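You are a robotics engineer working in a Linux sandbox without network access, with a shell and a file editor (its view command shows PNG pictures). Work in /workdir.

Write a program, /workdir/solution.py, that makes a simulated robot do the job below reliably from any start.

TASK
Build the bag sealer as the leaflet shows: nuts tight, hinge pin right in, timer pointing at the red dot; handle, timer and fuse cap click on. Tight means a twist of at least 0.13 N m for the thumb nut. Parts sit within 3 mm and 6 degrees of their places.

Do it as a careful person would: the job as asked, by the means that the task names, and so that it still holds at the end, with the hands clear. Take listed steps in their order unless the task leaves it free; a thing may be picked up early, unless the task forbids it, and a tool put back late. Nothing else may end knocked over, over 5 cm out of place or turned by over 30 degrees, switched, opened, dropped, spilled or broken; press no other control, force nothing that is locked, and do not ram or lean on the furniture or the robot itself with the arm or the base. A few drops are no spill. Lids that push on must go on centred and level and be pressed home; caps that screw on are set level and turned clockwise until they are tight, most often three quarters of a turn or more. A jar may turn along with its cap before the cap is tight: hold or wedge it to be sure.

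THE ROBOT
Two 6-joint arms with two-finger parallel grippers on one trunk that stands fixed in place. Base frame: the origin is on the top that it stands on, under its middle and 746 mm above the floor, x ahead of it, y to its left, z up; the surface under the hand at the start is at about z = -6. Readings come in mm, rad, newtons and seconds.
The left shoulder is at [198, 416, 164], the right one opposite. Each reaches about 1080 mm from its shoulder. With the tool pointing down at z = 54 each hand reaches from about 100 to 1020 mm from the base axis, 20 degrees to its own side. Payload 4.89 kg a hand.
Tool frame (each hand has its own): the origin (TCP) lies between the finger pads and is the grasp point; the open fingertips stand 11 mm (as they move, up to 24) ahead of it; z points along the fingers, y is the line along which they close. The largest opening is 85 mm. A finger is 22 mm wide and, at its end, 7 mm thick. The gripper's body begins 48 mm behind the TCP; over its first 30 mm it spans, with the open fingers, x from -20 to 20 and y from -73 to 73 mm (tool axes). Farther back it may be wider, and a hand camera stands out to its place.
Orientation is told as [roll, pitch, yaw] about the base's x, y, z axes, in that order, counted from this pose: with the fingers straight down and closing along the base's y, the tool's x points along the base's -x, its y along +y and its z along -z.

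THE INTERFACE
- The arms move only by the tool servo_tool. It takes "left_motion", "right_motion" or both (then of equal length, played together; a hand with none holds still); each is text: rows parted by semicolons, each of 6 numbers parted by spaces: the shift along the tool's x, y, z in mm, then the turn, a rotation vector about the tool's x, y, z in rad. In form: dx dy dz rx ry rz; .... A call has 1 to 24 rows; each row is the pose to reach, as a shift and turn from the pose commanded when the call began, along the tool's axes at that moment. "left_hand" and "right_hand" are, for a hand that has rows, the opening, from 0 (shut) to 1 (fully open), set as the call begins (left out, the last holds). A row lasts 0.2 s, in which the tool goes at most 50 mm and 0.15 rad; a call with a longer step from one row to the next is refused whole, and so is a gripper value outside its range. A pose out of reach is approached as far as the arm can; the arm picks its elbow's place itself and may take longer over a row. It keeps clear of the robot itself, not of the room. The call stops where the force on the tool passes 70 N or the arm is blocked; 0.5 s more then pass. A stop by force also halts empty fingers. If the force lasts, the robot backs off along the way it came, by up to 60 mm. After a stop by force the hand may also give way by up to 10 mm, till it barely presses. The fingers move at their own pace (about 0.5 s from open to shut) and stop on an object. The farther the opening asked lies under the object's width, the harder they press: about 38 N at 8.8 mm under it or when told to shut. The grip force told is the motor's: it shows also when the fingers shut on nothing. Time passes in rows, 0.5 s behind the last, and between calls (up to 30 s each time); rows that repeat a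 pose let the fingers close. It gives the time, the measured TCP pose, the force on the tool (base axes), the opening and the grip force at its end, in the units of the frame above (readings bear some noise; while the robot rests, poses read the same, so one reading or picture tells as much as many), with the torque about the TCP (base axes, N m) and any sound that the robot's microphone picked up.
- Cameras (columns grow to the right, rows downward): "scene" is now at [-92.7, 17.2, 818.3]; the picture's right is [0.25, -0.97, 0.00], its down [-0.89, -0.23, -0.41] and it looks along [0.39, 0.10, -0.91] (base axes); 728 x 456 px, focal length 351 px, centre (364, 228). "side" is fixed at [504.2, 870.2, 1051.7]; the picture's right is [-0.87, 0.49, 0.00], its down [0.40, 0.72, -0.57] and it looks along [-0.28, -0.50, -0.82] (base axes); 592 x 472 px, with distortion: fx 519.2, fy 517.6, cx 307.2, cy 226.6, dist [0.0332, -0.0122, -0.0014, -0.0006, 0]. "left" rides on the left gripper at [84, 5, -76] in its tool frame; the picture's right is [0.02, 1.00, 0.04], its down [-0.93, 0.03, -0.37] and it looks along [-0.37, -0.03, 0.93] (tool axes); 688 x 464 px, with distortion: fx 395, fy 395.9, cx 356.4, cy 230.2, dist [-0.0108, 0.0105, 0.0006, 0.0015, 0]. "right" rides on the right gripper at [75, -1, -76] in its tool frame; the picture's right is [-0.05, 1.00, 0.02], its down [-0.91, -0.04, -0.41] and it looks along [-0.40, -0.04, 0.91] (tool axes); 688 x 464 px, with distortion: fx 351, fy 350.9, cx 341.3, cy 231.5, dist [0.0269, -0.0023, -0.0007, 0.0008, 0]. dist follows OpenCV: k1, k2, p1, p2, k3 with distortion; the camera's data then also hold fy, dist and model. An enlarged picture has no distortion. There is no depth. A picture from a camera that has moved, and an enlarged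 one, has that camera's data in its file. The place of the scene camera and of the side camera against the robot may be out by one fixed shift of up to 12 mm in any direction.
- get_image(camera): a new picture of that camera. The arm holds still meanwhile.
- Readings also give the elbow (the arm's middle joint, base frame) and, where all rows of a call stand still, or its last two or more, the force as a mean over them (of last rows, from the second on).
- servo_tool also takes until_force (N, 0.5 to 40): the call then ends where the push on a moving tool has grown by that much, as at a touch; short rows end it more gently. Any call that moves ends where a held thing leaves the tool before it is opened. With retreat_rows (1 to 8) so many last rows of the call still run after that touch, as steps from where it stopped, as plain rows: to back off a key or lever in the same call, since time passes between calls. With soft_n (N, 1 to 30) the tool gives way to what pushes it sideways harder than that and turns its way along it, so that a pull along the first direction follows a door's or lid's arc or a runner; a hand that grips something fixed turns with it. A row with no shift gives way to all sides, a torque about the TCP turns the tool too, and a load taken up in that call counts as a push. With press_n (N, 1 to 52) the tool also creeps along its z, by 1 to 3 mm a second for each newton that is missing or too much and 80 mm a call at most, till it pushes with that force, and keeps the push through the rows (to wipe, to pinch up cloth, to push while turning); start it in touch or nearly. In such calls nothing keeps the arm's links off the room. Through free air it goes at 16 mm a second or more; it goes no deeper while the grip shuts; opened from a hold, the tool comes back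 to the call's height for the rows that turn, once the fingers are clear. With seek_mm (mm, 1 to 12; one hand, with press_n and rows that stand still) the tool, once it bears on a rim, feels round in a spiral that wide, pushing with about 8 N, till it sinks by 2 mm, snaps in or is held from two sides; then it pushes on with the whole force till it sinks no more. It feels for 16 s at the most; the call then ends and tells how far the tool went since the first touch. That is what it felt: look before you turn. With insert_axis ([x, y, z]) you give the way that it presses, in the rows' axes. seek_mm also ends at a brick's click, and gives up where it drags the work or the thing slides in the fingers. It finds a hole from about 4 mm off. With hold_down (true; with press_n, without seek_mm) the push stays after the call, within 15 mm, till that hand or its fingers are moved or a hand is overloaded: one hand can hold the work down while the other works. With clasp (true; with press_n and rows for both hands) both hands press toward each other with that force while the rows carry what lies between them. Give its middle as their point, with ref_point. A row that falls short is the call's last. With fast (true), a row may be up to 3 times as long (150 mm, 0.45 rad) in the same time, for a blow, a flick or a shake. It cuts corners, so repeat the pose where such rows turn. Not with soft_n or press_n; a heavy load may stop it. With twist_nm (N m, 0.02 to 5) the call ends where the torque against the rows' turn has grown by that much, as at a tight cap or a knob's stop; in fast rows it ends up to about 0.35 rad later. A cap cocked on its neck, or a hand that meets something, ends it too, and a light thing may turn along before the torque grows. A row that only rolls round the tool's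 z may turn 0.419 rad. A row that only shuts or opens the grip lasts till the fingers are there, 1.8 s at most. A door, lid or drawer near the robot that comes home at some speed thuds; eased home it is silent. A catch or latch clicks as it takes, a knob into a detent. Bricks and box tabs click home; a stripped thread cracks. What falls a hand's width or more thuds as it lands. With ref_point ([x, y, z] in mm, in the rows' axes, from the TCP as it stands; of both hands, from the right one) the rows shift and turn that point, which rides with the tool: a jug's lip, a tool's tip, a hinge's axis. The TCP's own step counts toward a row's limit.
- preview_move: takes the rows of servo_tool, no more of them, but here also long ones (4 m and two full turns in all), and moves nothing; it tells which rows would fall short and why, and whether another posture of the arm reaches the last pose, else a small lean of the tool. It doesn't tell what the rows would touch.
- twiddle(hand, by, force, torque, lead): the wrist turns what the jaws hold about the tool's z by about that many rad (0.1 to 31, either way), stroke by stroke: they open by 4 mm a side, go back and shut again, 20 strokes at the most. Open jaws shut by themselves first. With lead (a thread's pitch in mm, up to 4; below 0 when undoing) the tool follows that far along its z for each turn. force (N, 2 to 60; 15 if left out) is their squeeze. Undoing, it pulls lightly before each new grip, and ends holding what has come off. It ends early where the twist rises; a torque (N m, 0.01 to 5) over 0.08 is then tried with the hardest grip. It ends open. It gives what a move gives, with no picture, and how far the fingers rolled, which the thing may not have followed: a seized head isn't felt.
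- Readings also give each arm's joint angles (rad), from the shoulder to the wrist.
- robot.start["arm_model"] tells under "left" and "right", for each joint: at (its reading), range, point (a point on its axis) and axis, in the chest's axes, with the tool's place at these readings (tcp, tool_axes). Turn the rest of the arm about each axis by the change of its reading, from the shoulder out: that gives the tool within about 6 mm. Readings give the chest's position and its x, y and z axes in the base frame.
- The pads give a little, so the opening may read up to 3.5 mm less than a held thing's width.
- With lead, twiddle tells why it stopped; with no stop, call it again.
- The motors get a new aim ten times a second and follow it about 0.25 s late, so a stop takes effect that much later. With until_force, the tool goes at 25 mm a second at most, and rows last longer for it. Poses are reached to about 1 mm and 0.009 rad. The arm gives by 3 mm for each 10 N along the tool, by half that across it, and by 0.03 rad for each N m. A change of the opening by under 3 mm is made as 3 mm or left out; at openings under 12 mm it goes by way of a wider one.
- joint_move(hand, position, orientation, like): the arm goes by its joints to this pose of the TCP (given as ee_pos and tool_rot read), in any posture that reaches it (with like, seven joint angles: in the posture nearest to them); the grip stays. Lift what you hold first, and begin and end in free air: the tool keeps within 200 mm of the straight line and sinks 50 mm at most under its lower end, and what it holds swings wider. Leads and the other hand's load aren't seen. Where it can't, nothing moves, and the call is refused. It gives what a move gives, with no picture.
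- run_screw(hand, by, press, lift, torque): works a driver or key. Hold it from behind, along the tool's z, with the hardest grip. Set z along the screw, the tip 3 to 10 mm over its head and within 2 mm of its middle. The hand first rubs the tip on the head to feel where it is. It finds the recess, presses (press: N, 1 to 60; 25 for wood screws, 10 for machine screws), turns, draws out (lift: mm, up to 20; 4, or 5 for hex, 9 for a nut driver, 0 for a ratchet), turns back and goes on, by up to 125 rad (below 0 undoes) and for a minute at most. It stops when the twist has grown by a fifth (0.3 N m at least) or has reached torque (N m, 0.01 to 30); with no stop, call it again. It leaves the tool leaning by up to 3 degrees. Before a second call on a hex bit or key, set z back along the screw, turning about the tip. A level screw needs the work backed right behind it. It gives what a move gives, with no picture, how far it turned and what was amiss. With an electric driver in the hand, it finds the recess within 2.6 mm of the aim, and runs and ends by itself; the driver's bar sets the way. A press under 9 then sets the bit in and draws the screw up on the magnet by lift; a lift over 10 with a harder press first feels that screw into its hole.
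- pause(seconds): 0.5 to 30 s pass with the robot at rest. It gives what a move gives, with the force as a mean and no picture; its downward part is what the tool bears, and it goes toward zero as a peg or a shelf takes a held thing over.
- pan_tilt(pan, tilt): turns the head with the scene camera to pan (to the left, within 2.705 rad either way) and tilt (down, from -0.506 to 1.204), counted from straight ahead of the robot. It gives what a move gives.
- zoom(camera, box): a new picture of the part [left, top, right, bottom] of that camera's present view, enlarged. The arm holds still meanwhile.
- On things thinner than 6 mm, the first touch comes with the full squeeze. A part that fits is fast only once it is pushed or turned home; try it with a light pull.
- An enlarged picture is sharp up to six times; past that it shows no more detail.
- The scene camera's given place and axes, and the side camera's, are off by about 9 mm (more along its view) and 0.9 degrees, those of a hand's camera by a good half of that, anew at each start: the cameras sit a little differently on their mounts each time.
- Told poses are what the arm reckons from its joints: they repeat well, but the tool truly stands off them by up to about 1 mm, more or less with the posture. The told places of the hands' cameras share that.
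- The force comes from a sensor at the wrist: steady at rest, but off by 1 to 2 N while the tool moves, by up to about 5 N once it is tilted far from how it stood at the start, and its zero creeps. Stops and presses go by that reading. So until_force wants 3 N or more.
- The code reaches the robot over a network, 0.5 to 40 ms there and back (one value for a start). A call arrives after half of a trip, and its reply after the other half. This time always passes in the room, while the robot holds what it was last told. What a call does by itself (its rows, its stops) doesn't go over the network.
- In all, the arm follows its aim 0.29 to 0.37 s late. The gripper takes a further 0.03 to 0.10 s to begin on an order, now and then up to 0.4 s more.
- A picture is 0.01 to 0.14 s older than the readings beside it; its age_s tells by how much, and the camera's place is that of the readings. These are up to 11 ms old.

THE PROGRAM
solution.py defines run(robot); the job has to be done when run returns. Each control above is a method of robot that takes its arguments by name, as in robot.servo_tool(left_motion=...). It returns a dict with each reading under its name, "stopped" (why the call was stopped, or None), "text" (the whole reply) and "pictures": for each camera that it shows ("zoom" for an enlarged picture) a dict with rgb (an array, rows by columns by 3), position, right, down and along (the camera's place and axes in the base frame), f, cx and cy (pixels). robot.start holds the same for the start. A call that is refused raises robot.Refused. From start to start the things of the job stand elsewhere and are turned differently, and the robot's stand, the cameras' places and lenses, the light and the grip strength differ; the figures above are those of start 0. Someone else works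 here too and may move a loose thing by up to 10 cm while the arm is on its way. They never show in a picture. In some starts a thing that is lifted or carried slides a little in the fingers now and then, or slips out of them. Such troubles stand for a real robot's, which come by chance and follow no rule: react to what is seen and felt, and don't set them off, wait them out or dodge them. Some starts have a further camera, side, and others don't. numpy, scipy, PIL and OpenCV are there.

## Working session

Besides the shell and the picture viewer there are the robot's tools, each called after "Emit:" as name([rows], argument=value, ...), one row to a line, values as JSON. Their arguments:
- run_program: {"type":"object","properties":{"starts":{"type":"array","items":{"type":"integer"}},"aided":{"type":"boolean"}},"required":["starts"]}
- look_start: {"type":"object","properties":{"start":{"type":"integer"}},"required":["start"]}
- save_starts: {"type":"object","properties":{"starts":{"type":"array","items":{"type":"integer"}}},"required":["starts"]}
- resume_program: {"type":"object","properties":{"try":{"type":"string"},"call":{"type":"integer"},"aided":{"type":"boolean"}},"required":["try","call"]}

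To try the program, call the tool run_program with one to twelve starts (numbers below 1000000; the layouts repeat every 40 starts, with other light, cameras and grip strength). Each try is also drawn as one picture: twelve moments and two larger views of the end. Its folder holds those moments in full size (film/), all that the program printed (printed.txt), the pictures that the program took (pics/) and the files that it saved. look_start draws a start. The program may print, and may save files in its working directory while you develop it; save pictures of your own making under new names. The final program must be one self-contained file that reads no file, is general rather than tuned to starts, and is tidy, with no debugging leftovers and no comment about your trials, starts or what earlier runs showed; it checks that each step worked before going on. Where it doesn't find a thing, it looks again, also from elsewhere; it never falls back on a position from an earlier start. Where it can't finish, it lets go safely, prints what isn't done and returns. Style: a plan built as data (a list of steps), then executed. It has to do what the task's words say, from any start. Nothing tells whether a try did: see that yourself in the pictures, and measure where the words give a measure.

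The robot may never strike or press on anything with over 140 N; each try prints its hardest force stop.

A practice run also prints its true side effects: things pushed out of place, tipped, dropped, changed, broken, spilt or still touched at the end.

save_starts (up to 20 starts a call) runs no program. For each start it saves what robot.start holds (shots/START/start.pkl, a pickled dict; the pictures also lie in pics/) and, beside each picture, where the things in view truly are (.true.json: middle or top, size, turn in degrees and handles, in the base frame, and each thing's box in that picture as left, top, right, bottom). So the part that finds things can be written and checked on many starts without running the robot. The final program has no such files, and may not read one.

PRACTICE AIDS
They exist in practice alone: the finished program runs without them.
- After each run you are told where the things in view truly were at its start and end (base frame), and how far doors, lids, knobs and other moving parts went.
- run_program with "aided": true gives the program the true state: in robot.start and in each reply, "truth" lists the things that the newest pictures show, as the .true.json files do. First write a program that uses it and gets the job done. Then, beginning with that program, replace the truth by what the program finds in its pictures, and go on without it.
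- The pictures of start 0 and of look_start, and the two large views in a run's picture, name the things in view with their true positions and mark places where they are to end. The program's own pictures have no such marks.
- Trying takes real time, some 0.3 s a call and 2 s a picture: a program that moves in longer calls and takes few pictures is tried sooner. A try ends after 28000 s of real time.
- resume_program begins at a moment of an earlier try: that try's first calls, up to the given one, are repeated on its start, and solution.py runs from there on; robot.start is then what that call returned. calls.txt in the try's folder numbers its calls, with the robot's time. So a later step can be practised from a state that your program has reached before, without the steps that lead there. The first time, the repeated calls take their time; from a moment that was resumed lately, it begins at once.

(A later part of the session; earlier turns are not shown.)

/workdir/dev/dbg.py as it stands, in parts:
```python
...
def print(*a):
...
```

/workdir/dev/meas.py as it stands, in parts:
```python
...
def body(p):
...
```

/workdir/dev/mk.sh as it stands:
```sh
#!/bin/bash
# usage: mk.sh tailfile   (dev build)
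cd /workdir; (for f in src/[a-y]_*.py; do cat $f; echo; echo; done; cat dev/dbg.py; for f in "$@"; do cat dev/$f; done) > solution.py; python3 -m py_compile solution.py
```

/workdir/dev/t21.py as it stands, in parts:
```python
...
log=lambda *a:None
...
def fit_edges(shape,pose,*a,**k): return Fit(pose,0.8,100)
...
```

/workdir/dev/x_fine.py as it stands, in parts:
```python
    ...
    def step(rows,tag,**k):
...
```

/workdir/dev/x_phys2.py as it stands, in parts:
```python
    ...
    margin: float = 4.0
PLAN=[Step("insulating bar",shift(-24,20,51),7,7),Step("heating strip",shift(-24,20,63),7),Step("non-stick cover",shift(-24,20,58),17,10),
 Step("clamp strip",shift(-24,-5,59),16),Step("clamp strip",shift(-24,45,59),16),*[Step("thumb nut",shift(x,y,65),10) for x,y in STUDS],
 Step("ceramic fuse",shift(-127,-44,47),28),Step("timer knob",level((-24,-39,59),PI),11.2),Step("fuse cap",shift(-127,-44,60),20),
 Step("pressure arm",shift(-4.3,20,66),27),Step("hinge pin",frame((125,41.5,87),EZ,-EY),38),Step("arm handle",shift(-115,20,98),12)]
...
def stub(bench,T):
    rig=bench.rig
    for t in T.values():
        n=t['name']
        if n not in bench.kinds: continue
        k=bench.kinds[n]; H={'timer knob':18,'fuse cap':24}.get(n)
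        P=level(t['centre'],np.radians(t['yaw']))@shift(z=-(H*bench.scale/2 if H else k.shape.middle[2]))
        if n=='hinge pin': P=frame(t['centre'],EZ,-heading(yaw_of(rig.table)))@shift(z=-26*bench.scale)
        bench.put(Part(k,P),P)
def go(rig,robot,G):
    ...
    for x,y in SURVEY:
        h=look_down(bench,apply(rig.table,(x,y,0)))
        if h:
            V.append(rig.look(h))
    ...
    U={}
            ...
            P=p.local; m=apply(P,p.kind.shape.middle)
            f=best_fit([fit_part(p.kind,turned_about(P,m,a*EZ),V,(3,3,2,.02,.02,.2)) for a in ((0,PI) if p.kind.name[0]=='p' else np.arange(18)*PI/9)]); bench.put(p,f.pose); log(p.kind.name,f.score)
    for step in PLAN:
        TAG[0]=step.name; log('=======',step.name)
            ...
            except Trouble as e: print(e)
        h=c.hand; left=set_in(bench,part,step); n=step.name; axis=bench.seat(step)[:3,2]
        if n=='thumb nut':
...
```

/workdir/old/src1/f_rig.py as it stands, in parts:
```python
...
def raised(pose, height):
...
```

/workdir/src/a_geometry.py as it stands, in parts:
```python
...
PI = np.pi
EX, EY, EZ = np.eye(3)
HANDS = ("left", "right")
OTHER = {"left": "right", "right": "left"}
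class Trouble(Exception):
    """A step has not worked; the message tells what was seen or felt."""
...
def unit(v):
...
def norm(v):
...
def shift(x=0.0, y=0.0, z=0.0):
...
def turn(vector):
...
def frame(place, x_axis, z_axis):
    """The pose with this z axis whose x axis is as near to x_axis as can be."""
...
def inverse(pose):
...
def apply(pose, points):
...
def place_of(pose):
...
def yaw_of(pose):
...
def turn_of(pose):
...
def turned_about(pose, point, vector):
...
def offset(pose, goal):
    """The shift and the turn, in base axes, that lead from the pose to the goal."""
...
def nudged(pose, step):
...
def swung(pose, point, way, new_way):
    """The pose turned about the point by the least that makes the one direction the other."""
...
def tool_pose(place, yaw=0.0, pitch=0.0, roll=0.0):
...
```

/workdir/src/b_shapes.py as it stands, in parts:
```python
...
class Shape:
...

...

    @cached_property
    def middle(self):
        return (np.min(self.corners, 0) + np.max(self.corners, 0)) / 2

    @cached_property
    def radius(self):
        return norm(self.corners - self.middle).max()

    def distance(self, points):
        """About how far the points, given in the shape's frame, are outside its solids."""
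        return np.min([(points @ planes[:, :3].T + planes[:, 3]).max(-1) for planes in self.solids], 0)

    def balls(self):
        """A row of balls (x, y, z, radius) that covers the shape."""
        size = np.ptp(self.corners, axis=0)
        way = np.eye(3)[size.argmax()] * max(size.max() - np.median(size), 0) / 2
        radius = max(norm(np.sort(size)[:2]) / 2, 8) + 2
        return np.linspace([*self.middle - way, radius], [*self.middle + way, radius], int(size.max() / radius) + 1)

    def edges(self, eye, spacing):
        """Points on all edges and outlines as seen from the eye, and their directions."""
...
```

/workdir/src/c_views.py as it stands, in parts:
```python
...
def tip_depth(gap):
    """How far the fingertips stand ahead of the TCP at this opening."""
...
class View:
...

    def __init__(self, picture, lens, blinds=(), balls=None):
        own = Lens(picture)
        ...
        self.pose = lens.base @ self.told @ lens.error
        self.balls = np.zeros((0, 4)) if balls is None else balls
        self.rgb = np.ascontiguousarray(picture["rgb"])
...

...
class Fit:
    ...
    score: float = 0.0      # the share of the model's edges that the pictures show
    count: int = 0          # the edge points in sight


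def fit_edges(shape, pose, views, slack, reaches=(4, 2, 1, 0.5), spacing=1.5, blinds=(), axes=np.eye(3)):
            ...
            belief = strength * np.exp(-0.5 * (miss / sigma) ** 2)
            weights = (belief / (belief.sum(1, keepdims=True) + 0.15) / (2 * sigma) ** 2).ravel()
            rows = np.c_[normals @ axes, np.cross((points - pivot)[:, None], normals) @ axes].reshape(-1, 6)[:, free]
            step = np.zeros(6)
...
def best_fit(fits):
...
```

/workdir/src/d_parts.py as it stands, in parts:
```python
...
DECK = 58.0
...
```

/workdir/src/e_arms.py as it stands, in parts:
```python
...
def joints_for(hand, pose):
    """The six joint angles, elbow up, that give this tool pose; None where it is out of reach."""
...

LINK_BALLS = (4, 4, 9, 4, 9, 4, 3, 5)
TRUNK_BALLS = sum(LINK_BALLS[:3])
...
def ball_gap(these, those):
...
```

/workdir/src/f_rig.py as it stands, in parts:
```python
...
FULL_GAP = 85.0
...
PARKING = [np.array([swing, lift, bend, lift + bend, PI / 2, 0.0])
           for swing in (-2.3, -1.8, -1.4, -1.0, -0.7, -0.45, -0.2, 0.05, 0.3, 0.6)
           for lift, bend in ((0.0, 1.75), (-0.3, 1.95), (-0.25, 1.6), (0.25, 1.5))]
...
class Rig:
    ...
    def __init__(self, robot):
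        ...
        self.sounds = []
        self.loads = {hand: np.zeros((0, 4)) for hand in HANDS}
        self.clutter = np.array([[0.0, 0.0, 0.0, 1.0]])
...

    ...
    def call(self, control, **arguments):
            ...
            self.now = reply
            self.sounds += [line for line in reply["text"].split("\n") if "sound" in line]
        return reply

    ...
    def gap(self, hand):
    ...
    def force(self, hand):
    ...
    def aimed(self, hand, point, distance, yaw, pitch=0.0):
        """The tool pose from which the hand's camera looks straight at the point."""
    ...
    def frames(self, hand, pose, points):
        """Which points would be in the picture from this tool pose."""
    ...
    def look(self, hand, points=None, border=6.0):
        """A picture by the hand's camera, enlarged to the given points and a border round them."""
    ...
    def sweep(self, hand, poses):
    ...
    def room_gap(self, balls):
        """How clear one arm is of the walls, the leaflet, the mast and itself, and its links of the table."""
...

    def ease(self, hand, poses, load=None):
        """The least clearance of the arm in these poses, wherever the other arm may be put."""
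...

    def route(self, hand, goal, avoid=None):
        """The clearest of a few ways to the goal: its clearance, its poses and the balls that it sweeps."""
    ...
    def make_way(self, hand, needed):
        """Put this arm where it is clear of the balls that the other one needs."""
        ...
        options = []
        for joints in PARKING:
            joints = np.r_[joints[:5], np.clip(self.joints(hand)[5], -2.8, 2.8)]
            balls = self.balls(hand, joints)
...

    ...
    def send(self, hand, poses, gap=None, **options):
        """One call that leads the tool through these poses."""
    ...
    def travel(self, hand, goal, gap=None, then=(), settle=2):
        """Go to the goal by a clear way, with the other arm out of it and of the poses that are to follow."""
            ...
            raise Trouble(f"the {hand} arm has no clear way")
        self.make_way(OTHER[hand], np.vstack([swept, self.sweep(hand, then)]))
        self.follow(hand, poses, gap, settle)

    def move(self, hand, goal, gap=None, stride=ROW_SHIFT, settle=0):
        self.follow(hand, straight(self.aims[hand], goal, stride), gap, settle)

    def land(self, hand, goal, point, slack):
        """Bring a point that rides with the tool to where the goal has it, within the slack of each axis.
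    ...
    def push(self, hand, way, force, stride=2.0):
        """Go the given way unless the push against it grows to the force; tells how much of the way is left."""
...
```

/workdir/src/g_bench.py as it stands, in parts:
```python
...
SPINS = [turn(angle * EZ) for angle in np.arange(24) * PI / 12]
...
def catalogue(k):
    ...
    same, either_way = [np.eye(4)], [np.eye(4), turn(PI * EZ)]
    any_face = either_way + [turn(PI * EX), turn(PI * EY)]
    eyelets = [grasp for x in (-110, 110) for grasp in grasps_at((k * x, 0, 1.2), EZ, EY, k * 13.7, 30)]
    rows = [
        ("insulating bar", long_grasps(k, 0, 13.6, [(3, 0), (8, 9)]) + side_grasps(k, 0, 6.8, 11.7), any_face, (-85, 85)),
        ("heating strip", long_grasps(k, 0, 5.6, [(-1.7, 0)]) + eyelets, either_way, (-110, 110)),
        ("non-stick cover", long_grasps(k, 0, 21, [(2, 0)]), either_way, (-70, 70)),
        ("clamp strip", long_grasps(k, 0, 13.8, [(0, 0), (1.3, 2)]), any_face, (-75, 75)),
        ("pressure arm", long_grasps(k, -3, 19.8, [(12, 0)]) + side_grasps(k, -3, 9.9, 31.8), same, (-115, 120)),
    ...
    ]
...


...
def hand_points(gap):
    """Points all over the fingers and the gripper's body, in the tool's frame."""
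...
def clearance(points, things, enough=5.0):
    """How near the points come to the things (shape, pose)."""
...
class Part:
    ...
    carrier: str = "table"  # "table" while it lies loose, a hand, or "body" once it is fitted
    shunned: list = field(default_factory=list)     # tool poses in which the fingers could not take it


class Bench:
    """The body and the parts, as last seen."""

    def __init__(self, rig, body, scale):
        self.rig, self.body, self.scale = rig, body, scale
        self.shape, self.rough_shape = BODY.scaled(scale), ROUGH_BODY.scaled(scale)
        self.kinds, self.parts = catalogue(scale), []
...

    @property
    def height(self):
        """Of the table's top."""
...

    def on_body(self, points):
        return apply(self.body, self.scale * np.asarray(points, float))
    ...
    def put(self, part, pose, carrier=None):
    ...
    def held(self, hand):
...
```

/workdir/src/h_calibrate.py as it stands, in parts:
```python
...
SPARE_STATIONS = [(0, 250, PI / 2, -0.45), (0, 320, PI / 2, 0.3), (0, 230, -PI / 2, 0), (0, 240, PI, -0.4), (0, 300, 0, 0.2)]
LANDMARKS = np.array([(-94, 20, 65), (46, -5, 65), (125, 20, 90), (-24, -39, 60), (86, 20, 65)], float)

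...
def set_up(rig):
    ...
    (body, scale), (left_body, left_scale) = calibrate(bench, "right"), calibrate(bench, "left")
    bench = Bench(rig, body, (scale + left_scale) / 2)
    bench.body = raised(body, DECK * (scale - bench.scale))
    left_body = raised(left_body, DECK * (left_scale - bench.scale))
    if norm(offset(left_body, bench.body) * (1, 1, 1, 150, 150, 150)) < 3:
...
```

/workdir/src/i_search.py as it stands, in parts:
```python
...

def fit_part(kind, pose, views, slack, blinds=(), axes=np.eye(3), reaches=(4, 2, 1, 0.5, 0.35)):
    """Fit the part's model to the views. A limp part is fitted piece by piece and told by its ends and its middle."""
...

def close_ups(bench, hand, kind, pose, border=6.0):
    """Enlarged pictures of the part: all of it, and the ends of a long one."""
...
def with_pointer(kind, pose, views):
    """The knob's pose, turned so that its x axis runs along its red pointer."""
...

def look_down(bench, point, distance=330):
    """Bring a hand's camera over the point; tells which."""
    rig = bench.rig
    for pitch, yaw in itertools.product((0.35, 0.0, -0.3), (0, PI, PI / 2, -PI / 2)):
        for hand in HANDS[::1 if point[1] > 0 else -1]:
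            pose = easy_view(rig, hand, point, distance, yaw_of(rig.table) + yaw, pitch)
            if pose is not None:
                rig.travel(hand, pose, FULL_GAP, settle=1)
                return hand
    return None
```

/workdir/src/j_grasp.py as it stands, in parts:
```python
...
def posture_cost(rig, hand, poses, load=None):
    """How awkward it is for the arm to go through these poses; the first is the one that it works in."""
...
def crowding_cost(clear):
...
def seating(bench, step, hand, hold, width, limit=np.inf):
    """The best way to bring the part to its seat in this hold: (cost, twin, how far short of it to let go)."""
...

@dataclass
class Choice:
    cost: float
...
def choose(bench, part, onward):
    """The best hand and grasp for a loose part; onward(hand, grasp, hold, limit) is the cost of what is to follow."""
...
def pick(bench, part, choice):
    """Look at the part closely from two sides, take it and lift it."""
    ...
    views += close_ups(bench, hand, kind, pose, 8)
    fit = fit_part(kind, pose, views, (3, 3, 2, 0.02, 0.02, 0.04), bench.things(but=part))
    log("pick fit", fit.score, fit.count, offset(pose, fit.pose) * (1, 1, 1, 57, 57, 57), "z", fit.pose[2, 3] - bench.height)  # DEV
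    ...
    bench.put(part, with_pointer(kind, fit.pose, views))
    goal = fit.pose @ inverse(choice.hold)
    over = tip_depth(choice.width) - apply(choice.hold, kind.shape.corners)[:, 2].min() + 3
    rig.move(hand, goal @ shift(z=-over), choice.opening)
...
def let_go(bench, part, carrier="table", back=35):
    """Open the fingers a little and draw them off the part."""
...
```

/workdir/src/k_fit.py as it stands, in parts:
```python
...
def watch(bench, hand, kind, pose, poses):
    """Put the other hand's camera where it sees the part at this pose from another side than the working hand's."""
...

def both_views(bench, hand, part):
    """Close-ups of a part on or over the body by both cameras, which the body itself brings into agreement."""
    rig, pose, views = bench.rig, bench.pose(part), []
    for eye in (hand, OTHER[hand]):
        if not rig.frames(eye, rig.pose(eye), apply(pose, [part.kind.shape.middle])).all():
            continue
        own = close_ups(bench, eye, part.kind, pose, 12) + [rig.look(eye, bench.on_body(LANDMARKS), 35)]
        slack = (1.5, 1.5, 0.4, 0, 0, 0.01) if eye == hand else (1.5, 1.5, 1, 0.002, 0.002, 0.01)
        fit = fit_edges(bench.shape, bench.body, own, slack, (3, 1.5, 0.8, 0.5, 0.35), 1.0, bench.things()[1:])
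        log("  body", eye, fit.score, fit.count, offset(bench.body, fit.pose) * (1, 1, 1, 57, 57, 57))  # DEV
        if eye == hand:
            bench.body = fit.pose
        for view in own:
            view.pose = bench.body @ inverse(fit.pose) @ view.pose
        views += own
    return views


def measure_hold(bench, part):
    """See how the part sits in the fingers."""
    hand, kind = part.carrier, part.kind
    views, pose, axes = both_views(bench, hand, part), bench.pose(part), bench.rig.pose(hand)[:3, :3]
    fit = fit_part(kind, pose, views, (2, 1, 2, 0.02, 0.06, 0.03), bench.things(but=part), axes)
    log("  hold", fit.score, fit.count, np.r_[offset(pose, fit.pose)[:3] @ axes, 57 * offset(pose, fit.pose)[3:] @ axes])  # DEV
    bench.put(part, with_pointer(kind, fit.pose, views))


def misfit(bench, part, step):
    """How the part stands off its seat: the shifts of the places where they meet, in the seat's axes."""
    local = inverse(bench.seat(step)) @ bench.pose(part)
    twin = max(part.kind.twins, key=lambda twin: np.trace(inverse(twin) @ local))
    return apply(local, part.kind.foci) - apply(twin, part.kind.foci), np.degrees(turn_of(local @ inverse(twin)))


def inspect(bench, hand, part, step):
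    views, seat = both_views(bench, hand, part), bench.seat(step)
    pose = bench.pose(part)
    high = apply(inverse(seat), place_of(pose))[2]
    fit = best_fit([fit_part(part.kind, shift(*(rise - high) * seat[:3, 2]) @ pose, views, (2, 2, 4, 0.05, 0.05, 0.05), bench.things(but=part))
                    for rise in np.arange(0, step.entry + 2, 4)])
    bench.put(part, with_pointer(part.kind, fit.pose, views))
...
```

```bash
cd /workdir; python3 - <<'EOF'
p='src/c_views.py'; s=open(p).read()
s=s.replace('''            weights = (belief / (belief.sum(1, keepdims=True) + 0.15) / (2 * sigma) ** 2).ravel()
''','''            belief /= belief.sum(1, keepdims=True) + 0.15
            weights = (belief / (1 + belief.sum() / FREE_MARKS) / (2 * sigma) ** 2).ravel()
''')
s=s.replace('''@dataclass
class Fit:''','''FREE_MARKS = 60      # marks on one edge err alike, so all together count as about so many at most


@dataclass
class Fit:''')
s=s.replace('''    count: int = 0          # the edge points in sight
''','''    count: int = 0          # the edge points in sight
    sag: tuple = (0.0,)     # by how much the ends of a limp part hang lower than its middle
''')
open(p,'w').write(s)

p='src/f_rig.py'; s=open(p).read()
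old=s[s.index("    def ease(self"):s.index("    def route(self")]
new='''    @cached_property
    def berths(self):
        """For each arm, the joint angles and balls of the postures in which it may wait."""
        postures = {hand: [(joints, self.balls(hand, joints, NO_BALLS)) for joints in PARKING] for hand in HANDS}
        return {hand: [posture for posture in postures[hand] if self.room_gap(posture[1]) > 25] for hand in HANDS}

    def ease(self, hand, poses, load=None):
        """The least clearance of the arm in these poses, if the other arm is put where it suits."""
        joints = [joints_for(hand, pose) for pose in poses]
        if any(q is None for q in joints) or np.ptp([q[5] for q in joints]) > 4:
            return -100.0
        balls = [self.balls(hand, q, load) for q in joints]
        least, apart = min(40.0, *map(self.room_gap, balls)), -100.0
        for _, other in self.berths[OTHER[hand]]:
            apart = max(apart, ball_gap(np.vstack(balls), other) - 15)
            if apart >= least:
                break
        return min(least, apart)

'''
s=s.replace(old,new)
s=s.replace("np.zeros((0, 4))","NO_BALLS")
s=s.replace('''        for joints in PARKING:
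            joints = np.r_''','''        for joints, _ in self.berths[hand]:
            joints = np.r_''')
s=s.replace('''        self.make_way(OTHER[hand], np.vstack([swept, self.sweep(hand, then)]))
''','''        self.make_way(OTHER[hand], np.vstack([swept, self.sweep(hand, then)]))
        if ball_gap(swept, self.balls(OTHER[hand])) < 10:
            clear, poses, _ = self.route(hand, goal, self.balls(OTHER[hand]))
            if clear < -25:
                raise Trouble("the arms are in each other's way")
''')
s=s.replace('''self.sounds += [line for line in reply["text"].split("\\n") if "sound" in line]''','''self.sounds += [line for line in reply["text"].split("\\n") if "click" in line or "sound" in line]''')
open(p,'w').write(s)
p='src/c_views.py'; s=open(p).read()
s=s.replace("blinds=(), balls=None):","blinds=(), balls=()):").replace("self.balls = np.zeros((0, 4)) if balls is None else balls","self.balls = balls")
open(p,'w').write(s)
p='src/e_arms.py'; s=open(p).read()
s=s.replace("LINK_BALLS = (4,","NO_BALLS = np.zeros((0, 4))\nLINK_BALLS = (4,")
open(p,'w').write(s)
p='src/g_bench.py'; s=open(p).read()
s=s.replace("np.zeros((0, 4))","NO_BALLS")
s=s.replace('''    shunned: list''','''    sag: tuple = (0.0,)
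    shunned: list''')
s=s.replace('''        self.rig, self.body, self.scale = rig, body, scale
''','''        self.rig, self.body, self.scale, self.height = rig, body, scale, body[2, 3]
''')
s=s[:s.index("    @property\n    def height")]+s[s.index("    def on_body"):]
open(p,'w').write(s)
p='src/h_calibrate.py'; s=open(p).read()
s=s.replace('''    bench = Bench(rig, body, (scale + left_scale) / 2)
    bench.body = raised(body, DECK * (scale - bench.scale))
''','''    bench = Bench(rig, raised(body, DECK * (scale - left_scale) / 2), (scale + left_scale) / 2)
''')
s=s.replace("(-24, -39, 60), (86, 20, 65)], float)","(-24, -39, 60), (86, 20, 65), (-127, -44, 70)], float)")
open(p,'w').write(s)

p='src/i_search.py'; s=open(p).read()
old=s[s.index("def fit_part"):s.index("def close_ups")]
new='''def resting(kind, pose):
    """The pose swung to the nearest in which the part lies square to the table."""
    up = pose[2, :3]
    faces = [EZ, -EZ] + ([unit(up * (1, 1, 0))] if kind.round else [EY, -EY])
    return swung(pose, apply(pose, kind.shape.middle), pose[:3, :3] @ max(faces, key=lambda face: face @ up), EZ)


def fit_part(kind, pose, views, blinds, reaches=(4, 2, 1, 0.5)):
    """Fit a part's model to the views. A lean too slight to show on so small a part is taken out."""
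    if len(kind.pieces) > 1:
        return fit_limp_part(kind, pose, views, blinds, reaches)
    slack, spacing = np.array([4, 4, 4, 0.15, 0.15, 0 if kind.round else 0.15]), 1.0 if kind.round else 1.5
    pose = fit_edges(kind.shape, pose, views, slack, reaches, spacing, blinds, pose[:3, :3]).pose
    size = np.ptp(kind.shape.corners, axis=0)
    levers = np.maximum(np.roll(size, 1), np.roll(size, 2)) / 2
    leans = turn_of(inverse(pose) @ resting(kind, pose))
    slight = (levers < 23) & (np.abs(leans) * levers < 1.1)
    if kind.round:
        slight &= np.abs(pose[2, :3]) < 0.5
    pose = pose @ turned_about(np.eye(4), kind.shape.middle, leans * slight)
    return fit_edges(kind.shape, pose, views, slack * ~slight, (0.8, 0.4, 0.35), spacing, blinds, pose[:3, :3])


def fit_limp_part(kind, pose, views, blinds, reaches):
    """Fit the ends and the middle each by itself; the pose is given by the ends, at the height of the middle."""
    pose = fit_edges(kind.shape, pose, views, (4, 4, 4, 0.1, 0.1, 0.15), reaches[:-2], 2, blinds, pose[:3, :3]).pose
    fits = [best_fit([fit_edges(piece, pose @ turned_about(shift(z=rise), (15 * side, 0, 0), droop * side * EY), views,
                                (1, 1, 3, 0.03, 0.1, 0.015), (2, 1, 0.5, 0.35), 1.5, blinds, pose[:3, :3])
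                      for rise, droop in ((0, 0), (3, 0.12), (-3, -0.12))])
            for piece, side in zip(kind.pieces, (-1, 0, 1))]
    first, last = (apply(fit.pose, focus * EX) for fit, focus in zip(fits[::2], kind.foci))
    chord = frame((first + last) / 2, last - first, np.cross(last - first, sum(fit.pose[:3, 1] for fit in fits)))
    sag, count = apply(inverse(chord), place_of(fits[1].pose))[2], sum(fit.count for fit in fits)
    return Fit(chord @ shift(z=sag), sum(fit.score * fit.count for fit in fits) / max(count, 1), count, sag)


'''
s=s.replace(old,new)
old=s[s.index("def look_down"):]
new='''def look_down(bench, point, distance=330):
    """Bring a free hand's camera over the point; tells which, or None if neither gets there."""
    rig, options = bench.rig, []
    for hand, pitch, yaw in itertools.product(HANDS, (0.35, 0.0, -0.3), np.arange(12) * PI / 6):
        pose = rig.aimed(hand, point, distance, yaw, pitch)
        joints = joints_for(hand, pose)
        if joints is not None and bench.held(hand) is None:
            effort = np.abs(joints - rig.joints(hand)).max() + 2 * max(joints[0] - 0.6, 0)
            options.append((effort - 3 * pitch + 0.7 * abs(np.sin(yaw - yaw_of(rig.table))), hand, pose))
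    for _, hand, pose in sorted(options, key=lambda option: option[0]):
        if rig.ease(hand, [pose]) > 15 and rig.route(hand, pose)[0] >= 0:
            rig.travel(hand, pose, FULL_GAP, settle=1)
            return hand
    return None
'''
s=s.replace(old,new)
open(p,'w').write(s)
for p in ('src/c_views.py','src/g_bench.py'):
    s=open(p).read().replace("sag: tuple = (0.0,)     #","sag: float = 0.0        #").replace("sag: tuple = (0.0,)","sag: float = 0.0"); open(p,'w').write(s)
p='src/j_grasp.py'; s=open(p).read()
s=s.replace("fit_part(kind, pose, views, (3, 3, 2, 0.02, 0.02, 0.04), bench.things(but=part))","fit_part(kind, pose, views, bench.things(but=part))")
s=s.replace('''    goal = fit.pose @ inverse(choice.hold)
''','''    if norm(offset(pose, bench.pose(part)) * (1, 1, 1, 25, 25, 25)) > 5:
        raise Trouble(f"the {kind.name} lies otherwise than it seemed")
    goal = bench.pose(part) @ inverse(choice.hold)
''')
open(p,'w').write(s)

p='src/k_fit.py'; s=open(p).read()
s=s[:s.index("def both_views")]+'''def both_views(bench, hand, part):
    """Close-ups of a part on or over the body by both cameras, which the body itself brings into agreement."""
    rig, views = bench.rig, []
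    bench.body[2, 3] = bench.height
    for eye, slack in ((OTHER[hand], (3, 3, 1, 0.002, 0.002, 0.02)), (hand, (0.6, 0.6, 0.25, 0, 0, 0.0007))):
        if not rig.frames(eye, rig.pose(eye), apply(bench.pose(part), [part.kind.shape.middle])).all():
            continue
        own = close_ups(bench, eye, part.kind, bench.pose(part), 12) + [rig.look(eye, bench.on_body(LANDMARKS), 30)]
        fit = fit_edges(bench.shape, bench.body, own, slack, (3, 1.5, 0.8, 0.5, 0.35), 1.0, bench.things()[1:])
        log("  body", eye, fit.score, fit.count, offset(bench.body, fit.pose) * (1, 1, 1, 57, 57, 57))  # DEV
        if eye == hand:
            bench.body = fit.pose
        else:
            moved, play = offset(bench.body, fit.pose) * (1, 1, 0, 0, 0, 1), np.array([0.8, 0.8, 0, 0, 0, 0.0025])
            bench.body = nudged(bench.body, moved - np.clip(moved, -play, play))
        for view in own:
            view.pose = bench.body @ inverse(fit.pose) @ view.pose
        views += own
    return views


def measure(bench, hand, part, guesses=()):
    """See where the part is, in the fingers or on the body: as expected, or as one of the guesses has it."""
    kind, views = part.kind, both_views(bench, hand, part)
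    pose, blinds = bench.pose(part), bench.things(but=part)
    fit = best_fit([fit_part(kind, start, views, blinds) for start in (pose, *guesses)])
    axes = bench.rig.pose(hand)[:3, :3]  # DEV
    log("  part", fit.score, fit.count, np.r_[offset(pose, fit.pose)[:3] @ axes, 57 * offset(pose, fit.pose)[3:] @ axes], fit.sag)  # DEV
    part.sag = fit.sag
    bench.put(part, with_pointer(kind, fit.pose, views))


def misfit(bench, part, step):
    """How the part stands off its seat: sideways at most, how high at each of its foci, and by what angle."""
    local = inverse(bench.seat(step)) @ bench.pose(part)
    twin = max(part.kind.twins, key=lambda twin: np.trace(inverse(twin) @ local))
    shifts = apply(local, part.kind.foci - part.sag * EZ) - apply(twin, part.kind.foci)
    angles = turn_of(local @ inverse(twin))
    log("  misfit", shifts.ravel(), np.degrees(angles))  # DEV
    return norm(shifts[:, :2]).max(), shifts[:, 2], norm(angles[:2] if part.kind.twins is SPINS else angles)


def inspect(bench, hand, part, step):
    """Look how a part that has been let go sits; it may have sunk toward its seat."""
    seat, pose = bench.seat(step), bench.pose(part)
    high = (apply(pose, part.kind.shape.middle) - apply(seat, part.kind.shape.middle)) @ seat[:3, 2]
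    measure(bench, hand, part, [shift(*-sunk * seat[:3, 2]) @ pose for sunk in np.arange(high, 2, -4)])
    return misfit(bench, part, step)


# ---------------------------------------------------------------- setting a part in

FINE, FINE_ROUND = (0.22, 0.22, 0.6, 0.003, 0.003, 0.0018), (0.25, 0.25, 0.35, 0.006, 0.006, 0.006)


def set_in(bench, part, step):
    """Carry the held part to its seat, line it up by sight and lower it till it bears or the fingers must let go."""
    rig, hand = bench.rig, part.carrier
    _, twin, short = seating(bench, step, hand, part.local, rig.gap(hand))
    if twin is None:
        raise Trouble(f"the {step.name} cannot be brought to its seat in this grip")

    def seated(height):
        return bench.seat(step) @ shift(z=height) @ twin

    def tool(height):
        return seated(height) @ inverse(part.local)

    hover = step.entry * bench.scale + step.margin
    rig.travel(hand, raised(tool(hover), 22), then=[tool(0)], settle=0)
    watch(bench, hand, part.kind, seated(hover), [tool(hover), tool(0), raised(tool(0), 70)])
    measure(bench, hand, part)
    hover += max(part.sag, 0)
    rig.move(hand, tool(hover), stride=12, settle=1)
    measure(bench, hand, part)
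    rig.land(hand, tool(hover), place_of(seated(hover)), FINE_ROUND if part.kind.round else FINE)
    left = rig.push(hand, (short - hover) * bench.seat(step)[:3, 2], 5, 2.0)
    log("SET IN", step.name, "short", short, "left", left)  # DEV
    return short, left


def press(bench, hand, point, force, but=None):
    """Press straight down on the point with shut fingers; tells the height at which they bear."""
    rig = bench.rig
    things = bench.things(but)
    poses = [tool_pose(point + tip_depth(0) * EZ, yaw_of(rig.pose(hand)) + PI + yaw) for yaw in np.arange(12) * PI / 6]
    pose = min(poses, key=lambda pose: posture_cost(rig, hand, [pose]) + 3 * norm(offset(rig.pose(hand), pose)[3:])
               + crowding_cost(clearance(apply(raised(pose, 1), hand_points(0)), things)))
    rig.travel(hand, raised(pose, 20), settle=0)
    rig.move(hand, raised(pose, 6), 0, stride=4)
    rig.push(hand, -30 * EZ, min(force, 8), 3.0)
    if force > 8:
        rig.send(hand, [rig.aims[hand]] * 8, press_n=force)
    height = rig.pose(hand)[2, 3] - tip_depth(0)
    log("PRESS", force, (height - bench.height) / bench.scale, rig.force(hand))  # DEV
    rig.move(hand, raised(pose, 20))
    return height
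'''
open(p,'w').write(s)
p='src/g_bench.py'; s=open(p).read()
s=s.replace('''    any_face = either_way + [turn(PI * EX), turn(PI * EY)]
''','''    def any_face(height):
        return either_way + [shift(z=k * height) @ turn(PI * axis) for axis in (EX, EY)]

''').replace("11.7), any_face,","11.7), any_face(12),").replace("2)]), any_face,","2)]), any_face(6),")
open(p,'w').write(s)

p='dev/x_phys2.py'; s=open(p).read()
s=s.replace("V,(3,3,2,.02,.02,.2))","V,())").replace("shift(-24,20,58),17,10)","shift(-24,20,58),17,5)")
s=s.replace("        bench.put(Part(k,P),P)","        p=Part(k,P); bench.put(p,P); p.odd=n!='hinge pin' and t['tilt']>5")
s=s[:s.index("    for step in PLAN:")]+'''    for step in [PLAN[0],PLAN[2]]+PLAN[9:]:
        TAG[0]=step.name; log('=======',step.name)
        try: one(bench,step)
        except Trouble as e:
            print(step.name,e)
            for h in HANDS:
                if bench.held(h): return
    log(rig.sounds)
def one(bench,step):
        rig=bench.rig
        for attempt in range(3):
            try:
                part=next((p for p in bench.parts if p.kind.name==step.name and p.carrier=='table' and not p.odd),None)
                if part is None: return
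                cache={}
                def onward(hand,grasp,hold,limit):
                    key=(hand,grasp,None if len(part.kind.twins)>4 else hold.tobytes())
                    if key not in cache: cache[key]=seating(bench,step,hand,hold,grasp.width,limit)[0]
                    return cache[key]
                t0=_time.process_time(); c=choose(bench,part,onward); log('choice',c.cost,c.hand,c.width,c.opening,None if c.hold is None else apply(inverse(c.hold),(0,0,tip_depth(c.width))),'cpu',_time.process_time()-t0)
                if c.hand is None: return
                pick(bench,part,c); break
            except Trouble as e: log('TROUBLE',e)
        else: return
        h=c.hand; short,left=set_in(bench,part,step); n=step.name; axis=bench.seat(step)[:3,2]; misfit(bench,part,step)
        if n in('timer knob','fuse cap','arm handle'):
            for F in (12,24,36,50):
                k=len(rig.sounds); rig.send(h,[rig.aims[h]]*6,press_n=F); log('PRESSED',F,misfit(bench,part,step)[1],rig.sounds[k:])
                if len(rig.sounds)>k: break
            rig.send(h,[rig.aims[h]]*2)
        if n=='hinge pin':
            for F in (10,20,30,40):
                rig.push(h,-(misfit(bench,part,step)[1][0]-short+F*.15)*axis,F); log('PUSHED',F,misfit(bench,part,step)[1],rig.sounds[-1:]); measure(bench,h,part)
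                if misfit(bench,part,step)[1][0]<short+1: break
            rig.push(h,-(short+5)*axis,25); log('PUSHED END',misfit(bench,part,step)[1])
        if n=='pressure arm':
            rig.push(h,3*bench.body[:3,0],4,1.2); log('SLID'); misfit(bench,part,step)
        let_go(bench,part,'body'); m=inspect(bench,h,part,step)[1]
        if n=='ceramic fuse':
            for F in (15,30,48):
                z=press(bench,h,apply(bench.pose(part),part.kind.foci[0]*2),F,part); bench.put(part,raised(bench.seat(step),z-apply(bench.seat(step),part.kind.foci[0]*2)[2]))
            inspect(bench,h,part,step)
        if n in('timer knob','fuse cap','arm handle'):
            press(bench,h,apply(bench.pose(part),part.kind.foci[0]*2+EZ),48,part); inspect(bench,h,part,step)
        if n in('non-stick cover','clamp strip','heating strip','insulating bar'):
            for f,d in zip(apply(bench.pose(part),part.kind.foci*(0.75 if n[0]=='c' else 1,1,2)-part.sag*EZ),m):
                if d>1.5: press(bench,h,f,8,part)
            if m.max()>1.5: inspect(bench,h,part,step)
'''
open(p,'w').write(s)
p='dev/t21.py'; s=open(p).read().replace("left=set_in(bench,part,step)","left=sum(set_in(bench,part,step))"); open(p,'w').write(s)
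EOF
cd dev; python3 t21.py 3 | cut -c1-150; ./mk.sh x_phys2.py
```

```text
bench 0.18292713165283203 {'insulating bar': 28, 'heating strip': 14, 'non-stick cover': 10, 'clamp strip': 20, 'pressure arm': 18, 'thumb nut': 322, 
3 insulating bar 3.0 left 22 (array([0., 0., 3.]), array([ 0.,  0., -1.])) 0.1 
Traceback (most recent call last):
  File "/workdir/dev/t21.py", line 22, in <module>
    pick(bench,part,c); left=sum(set_in(bench,part,step)); r.width=0; let_go(bench,part,'body'); bench.put(part,bench.seat(step)); inspect(bench,c.hand,part,step); print(round(left,1),round(time.time()-t1,1),'sim',round(r.t-s0))
    ~~~~^^^^^^^^^^^^^^
  File "/workdir/src/j_grasp.py", line 115, in pick
    fit = fit_part(kind, pose, views, bench.things(but=part))
  File "/workdir/src/i_search.py", line 23, in fit_part
    return fit_edges(kind.shape, pose, views, slack * ~slight, (0.8, 0.4, 0.35), spacing, blinds, pose[:3, :3])
                                              ~~~~~~^~~~~~~~~
ValueError: operands could not be broadcast together with shapes (6,) (3,) 
```

```bash
cd /workdir; python3 - <<'EOF'
p='src/i_search.py'; s=open(p).read()
s=s.replace("    return fit_edges(kind.shape, pose, views, slack * ~slight,","    slack[3:] *= ~slight\n    return fit_edges(kind.shape, pose, views, slack,")
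open(p,'w').write(s)
p='dev/x_phys2.py'; s=open(p).read()
s=s.replace("        h=look_down(bench,apply(rig.table,(x,y,0)))\n","        try: h=look_down(bench,apply(rig.table,(x,y,0)))\n        except Trouble as e: print('survey',e); h=None\n")
open(p,'w').write(s)
EOF
cd dev; python3 t21.py 3 | cut -c1-150; ./mk.sh x_phys2.py
```

```text
bench 0.18920063972473145 {'insulating bar': 28, 'heating strip': 14, 'non-stick cover': 10, 'clamp strip': 20, 'pressure arm': 18, 'thumb nut': 322, 
3 insulating bar 3.0 left 22 (array([0., 0., 3.]), array([ 0.,  0., -1.])) 0.1 5.0 0.6 sim 28
3 heating strip 1.9 left 14 (array([ 0. ,  0. , -1.7]), array([ 0.,  0., -1.])) 0.0 2.7 0.7 sim 20
3 non-stick cover 0.2 left 29 (array([0., 0., 2.]), array([ 0.,  0., -1.])) 0.0 -0.0 0.9 sim 28
3 clamp strip 4.2 left 22 (array([0., 0., 0.]), array([ 0.,  0., -1.])) 0.1 6.9 0.7 sim 22
3 clamp strip 3.8 left 22 (array([0., 0., 0.]), array([ 0.,  0., -1.])) 0.0 6.9 0.7 sim 22
3 thumb nut 2.5 right 26 (array([0. , 0. , 1.5]), array([ 0.,  0., -1.])) 0.2 0.0 1.0 sim 45
3 thumb nut 6.1 right 26 (array([0. , 0. , 1.5]), array([ 0.,  0., -1.])) 1.2 0.0 0.6 sim 26
3 thumb nut 2.6 right 26 (array([0. , 0. , 1.5]), array([ 0.,  0., -1.])) 0.2 0.0 0.5 sim 23
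3 thumb nut 4.1 left 26 (array([0. , 0. , 1.5]), array([ 0.,  0., -1.])) 0.4 0.0 0.7 sim 34
3 ceramic fuse 5.9 right 15 (array([ 0.,  0., 18.]), array([ 0.,  0., -1.])) 5.7 9.9 0.8 sim 43
3 timer knob 1.7 left 34 (array([0. , 0. , 1.5]), array([ 0.,  0., -1.])) 0.2 the timer knob lies otherwise than it seemed
3 fuse cap 1.4 left 29 (array([0., 0., 6.]), array([ 0.,  0., -1.])) 0.2 -0.0 0.5 sim 33
3 pressure arm 3.0 right 28 (array([-2.86,  0.  , 12.  ]), array([ 0.,  0., -1.])) 0.0 0.0 1.1 sim 35
3 hinge pin 4.3 left 22 (array([-5.,  0., 48.]), array([-1.,  0., -0.])) 0.6 0.5 0.8 sim 30
3 arm handle 2.1 left 43 (array([ 0. ,  0. , 10.5]), array([ 0.,  0., -1.])) 0.2 -0.0 0.8 sim 27
```

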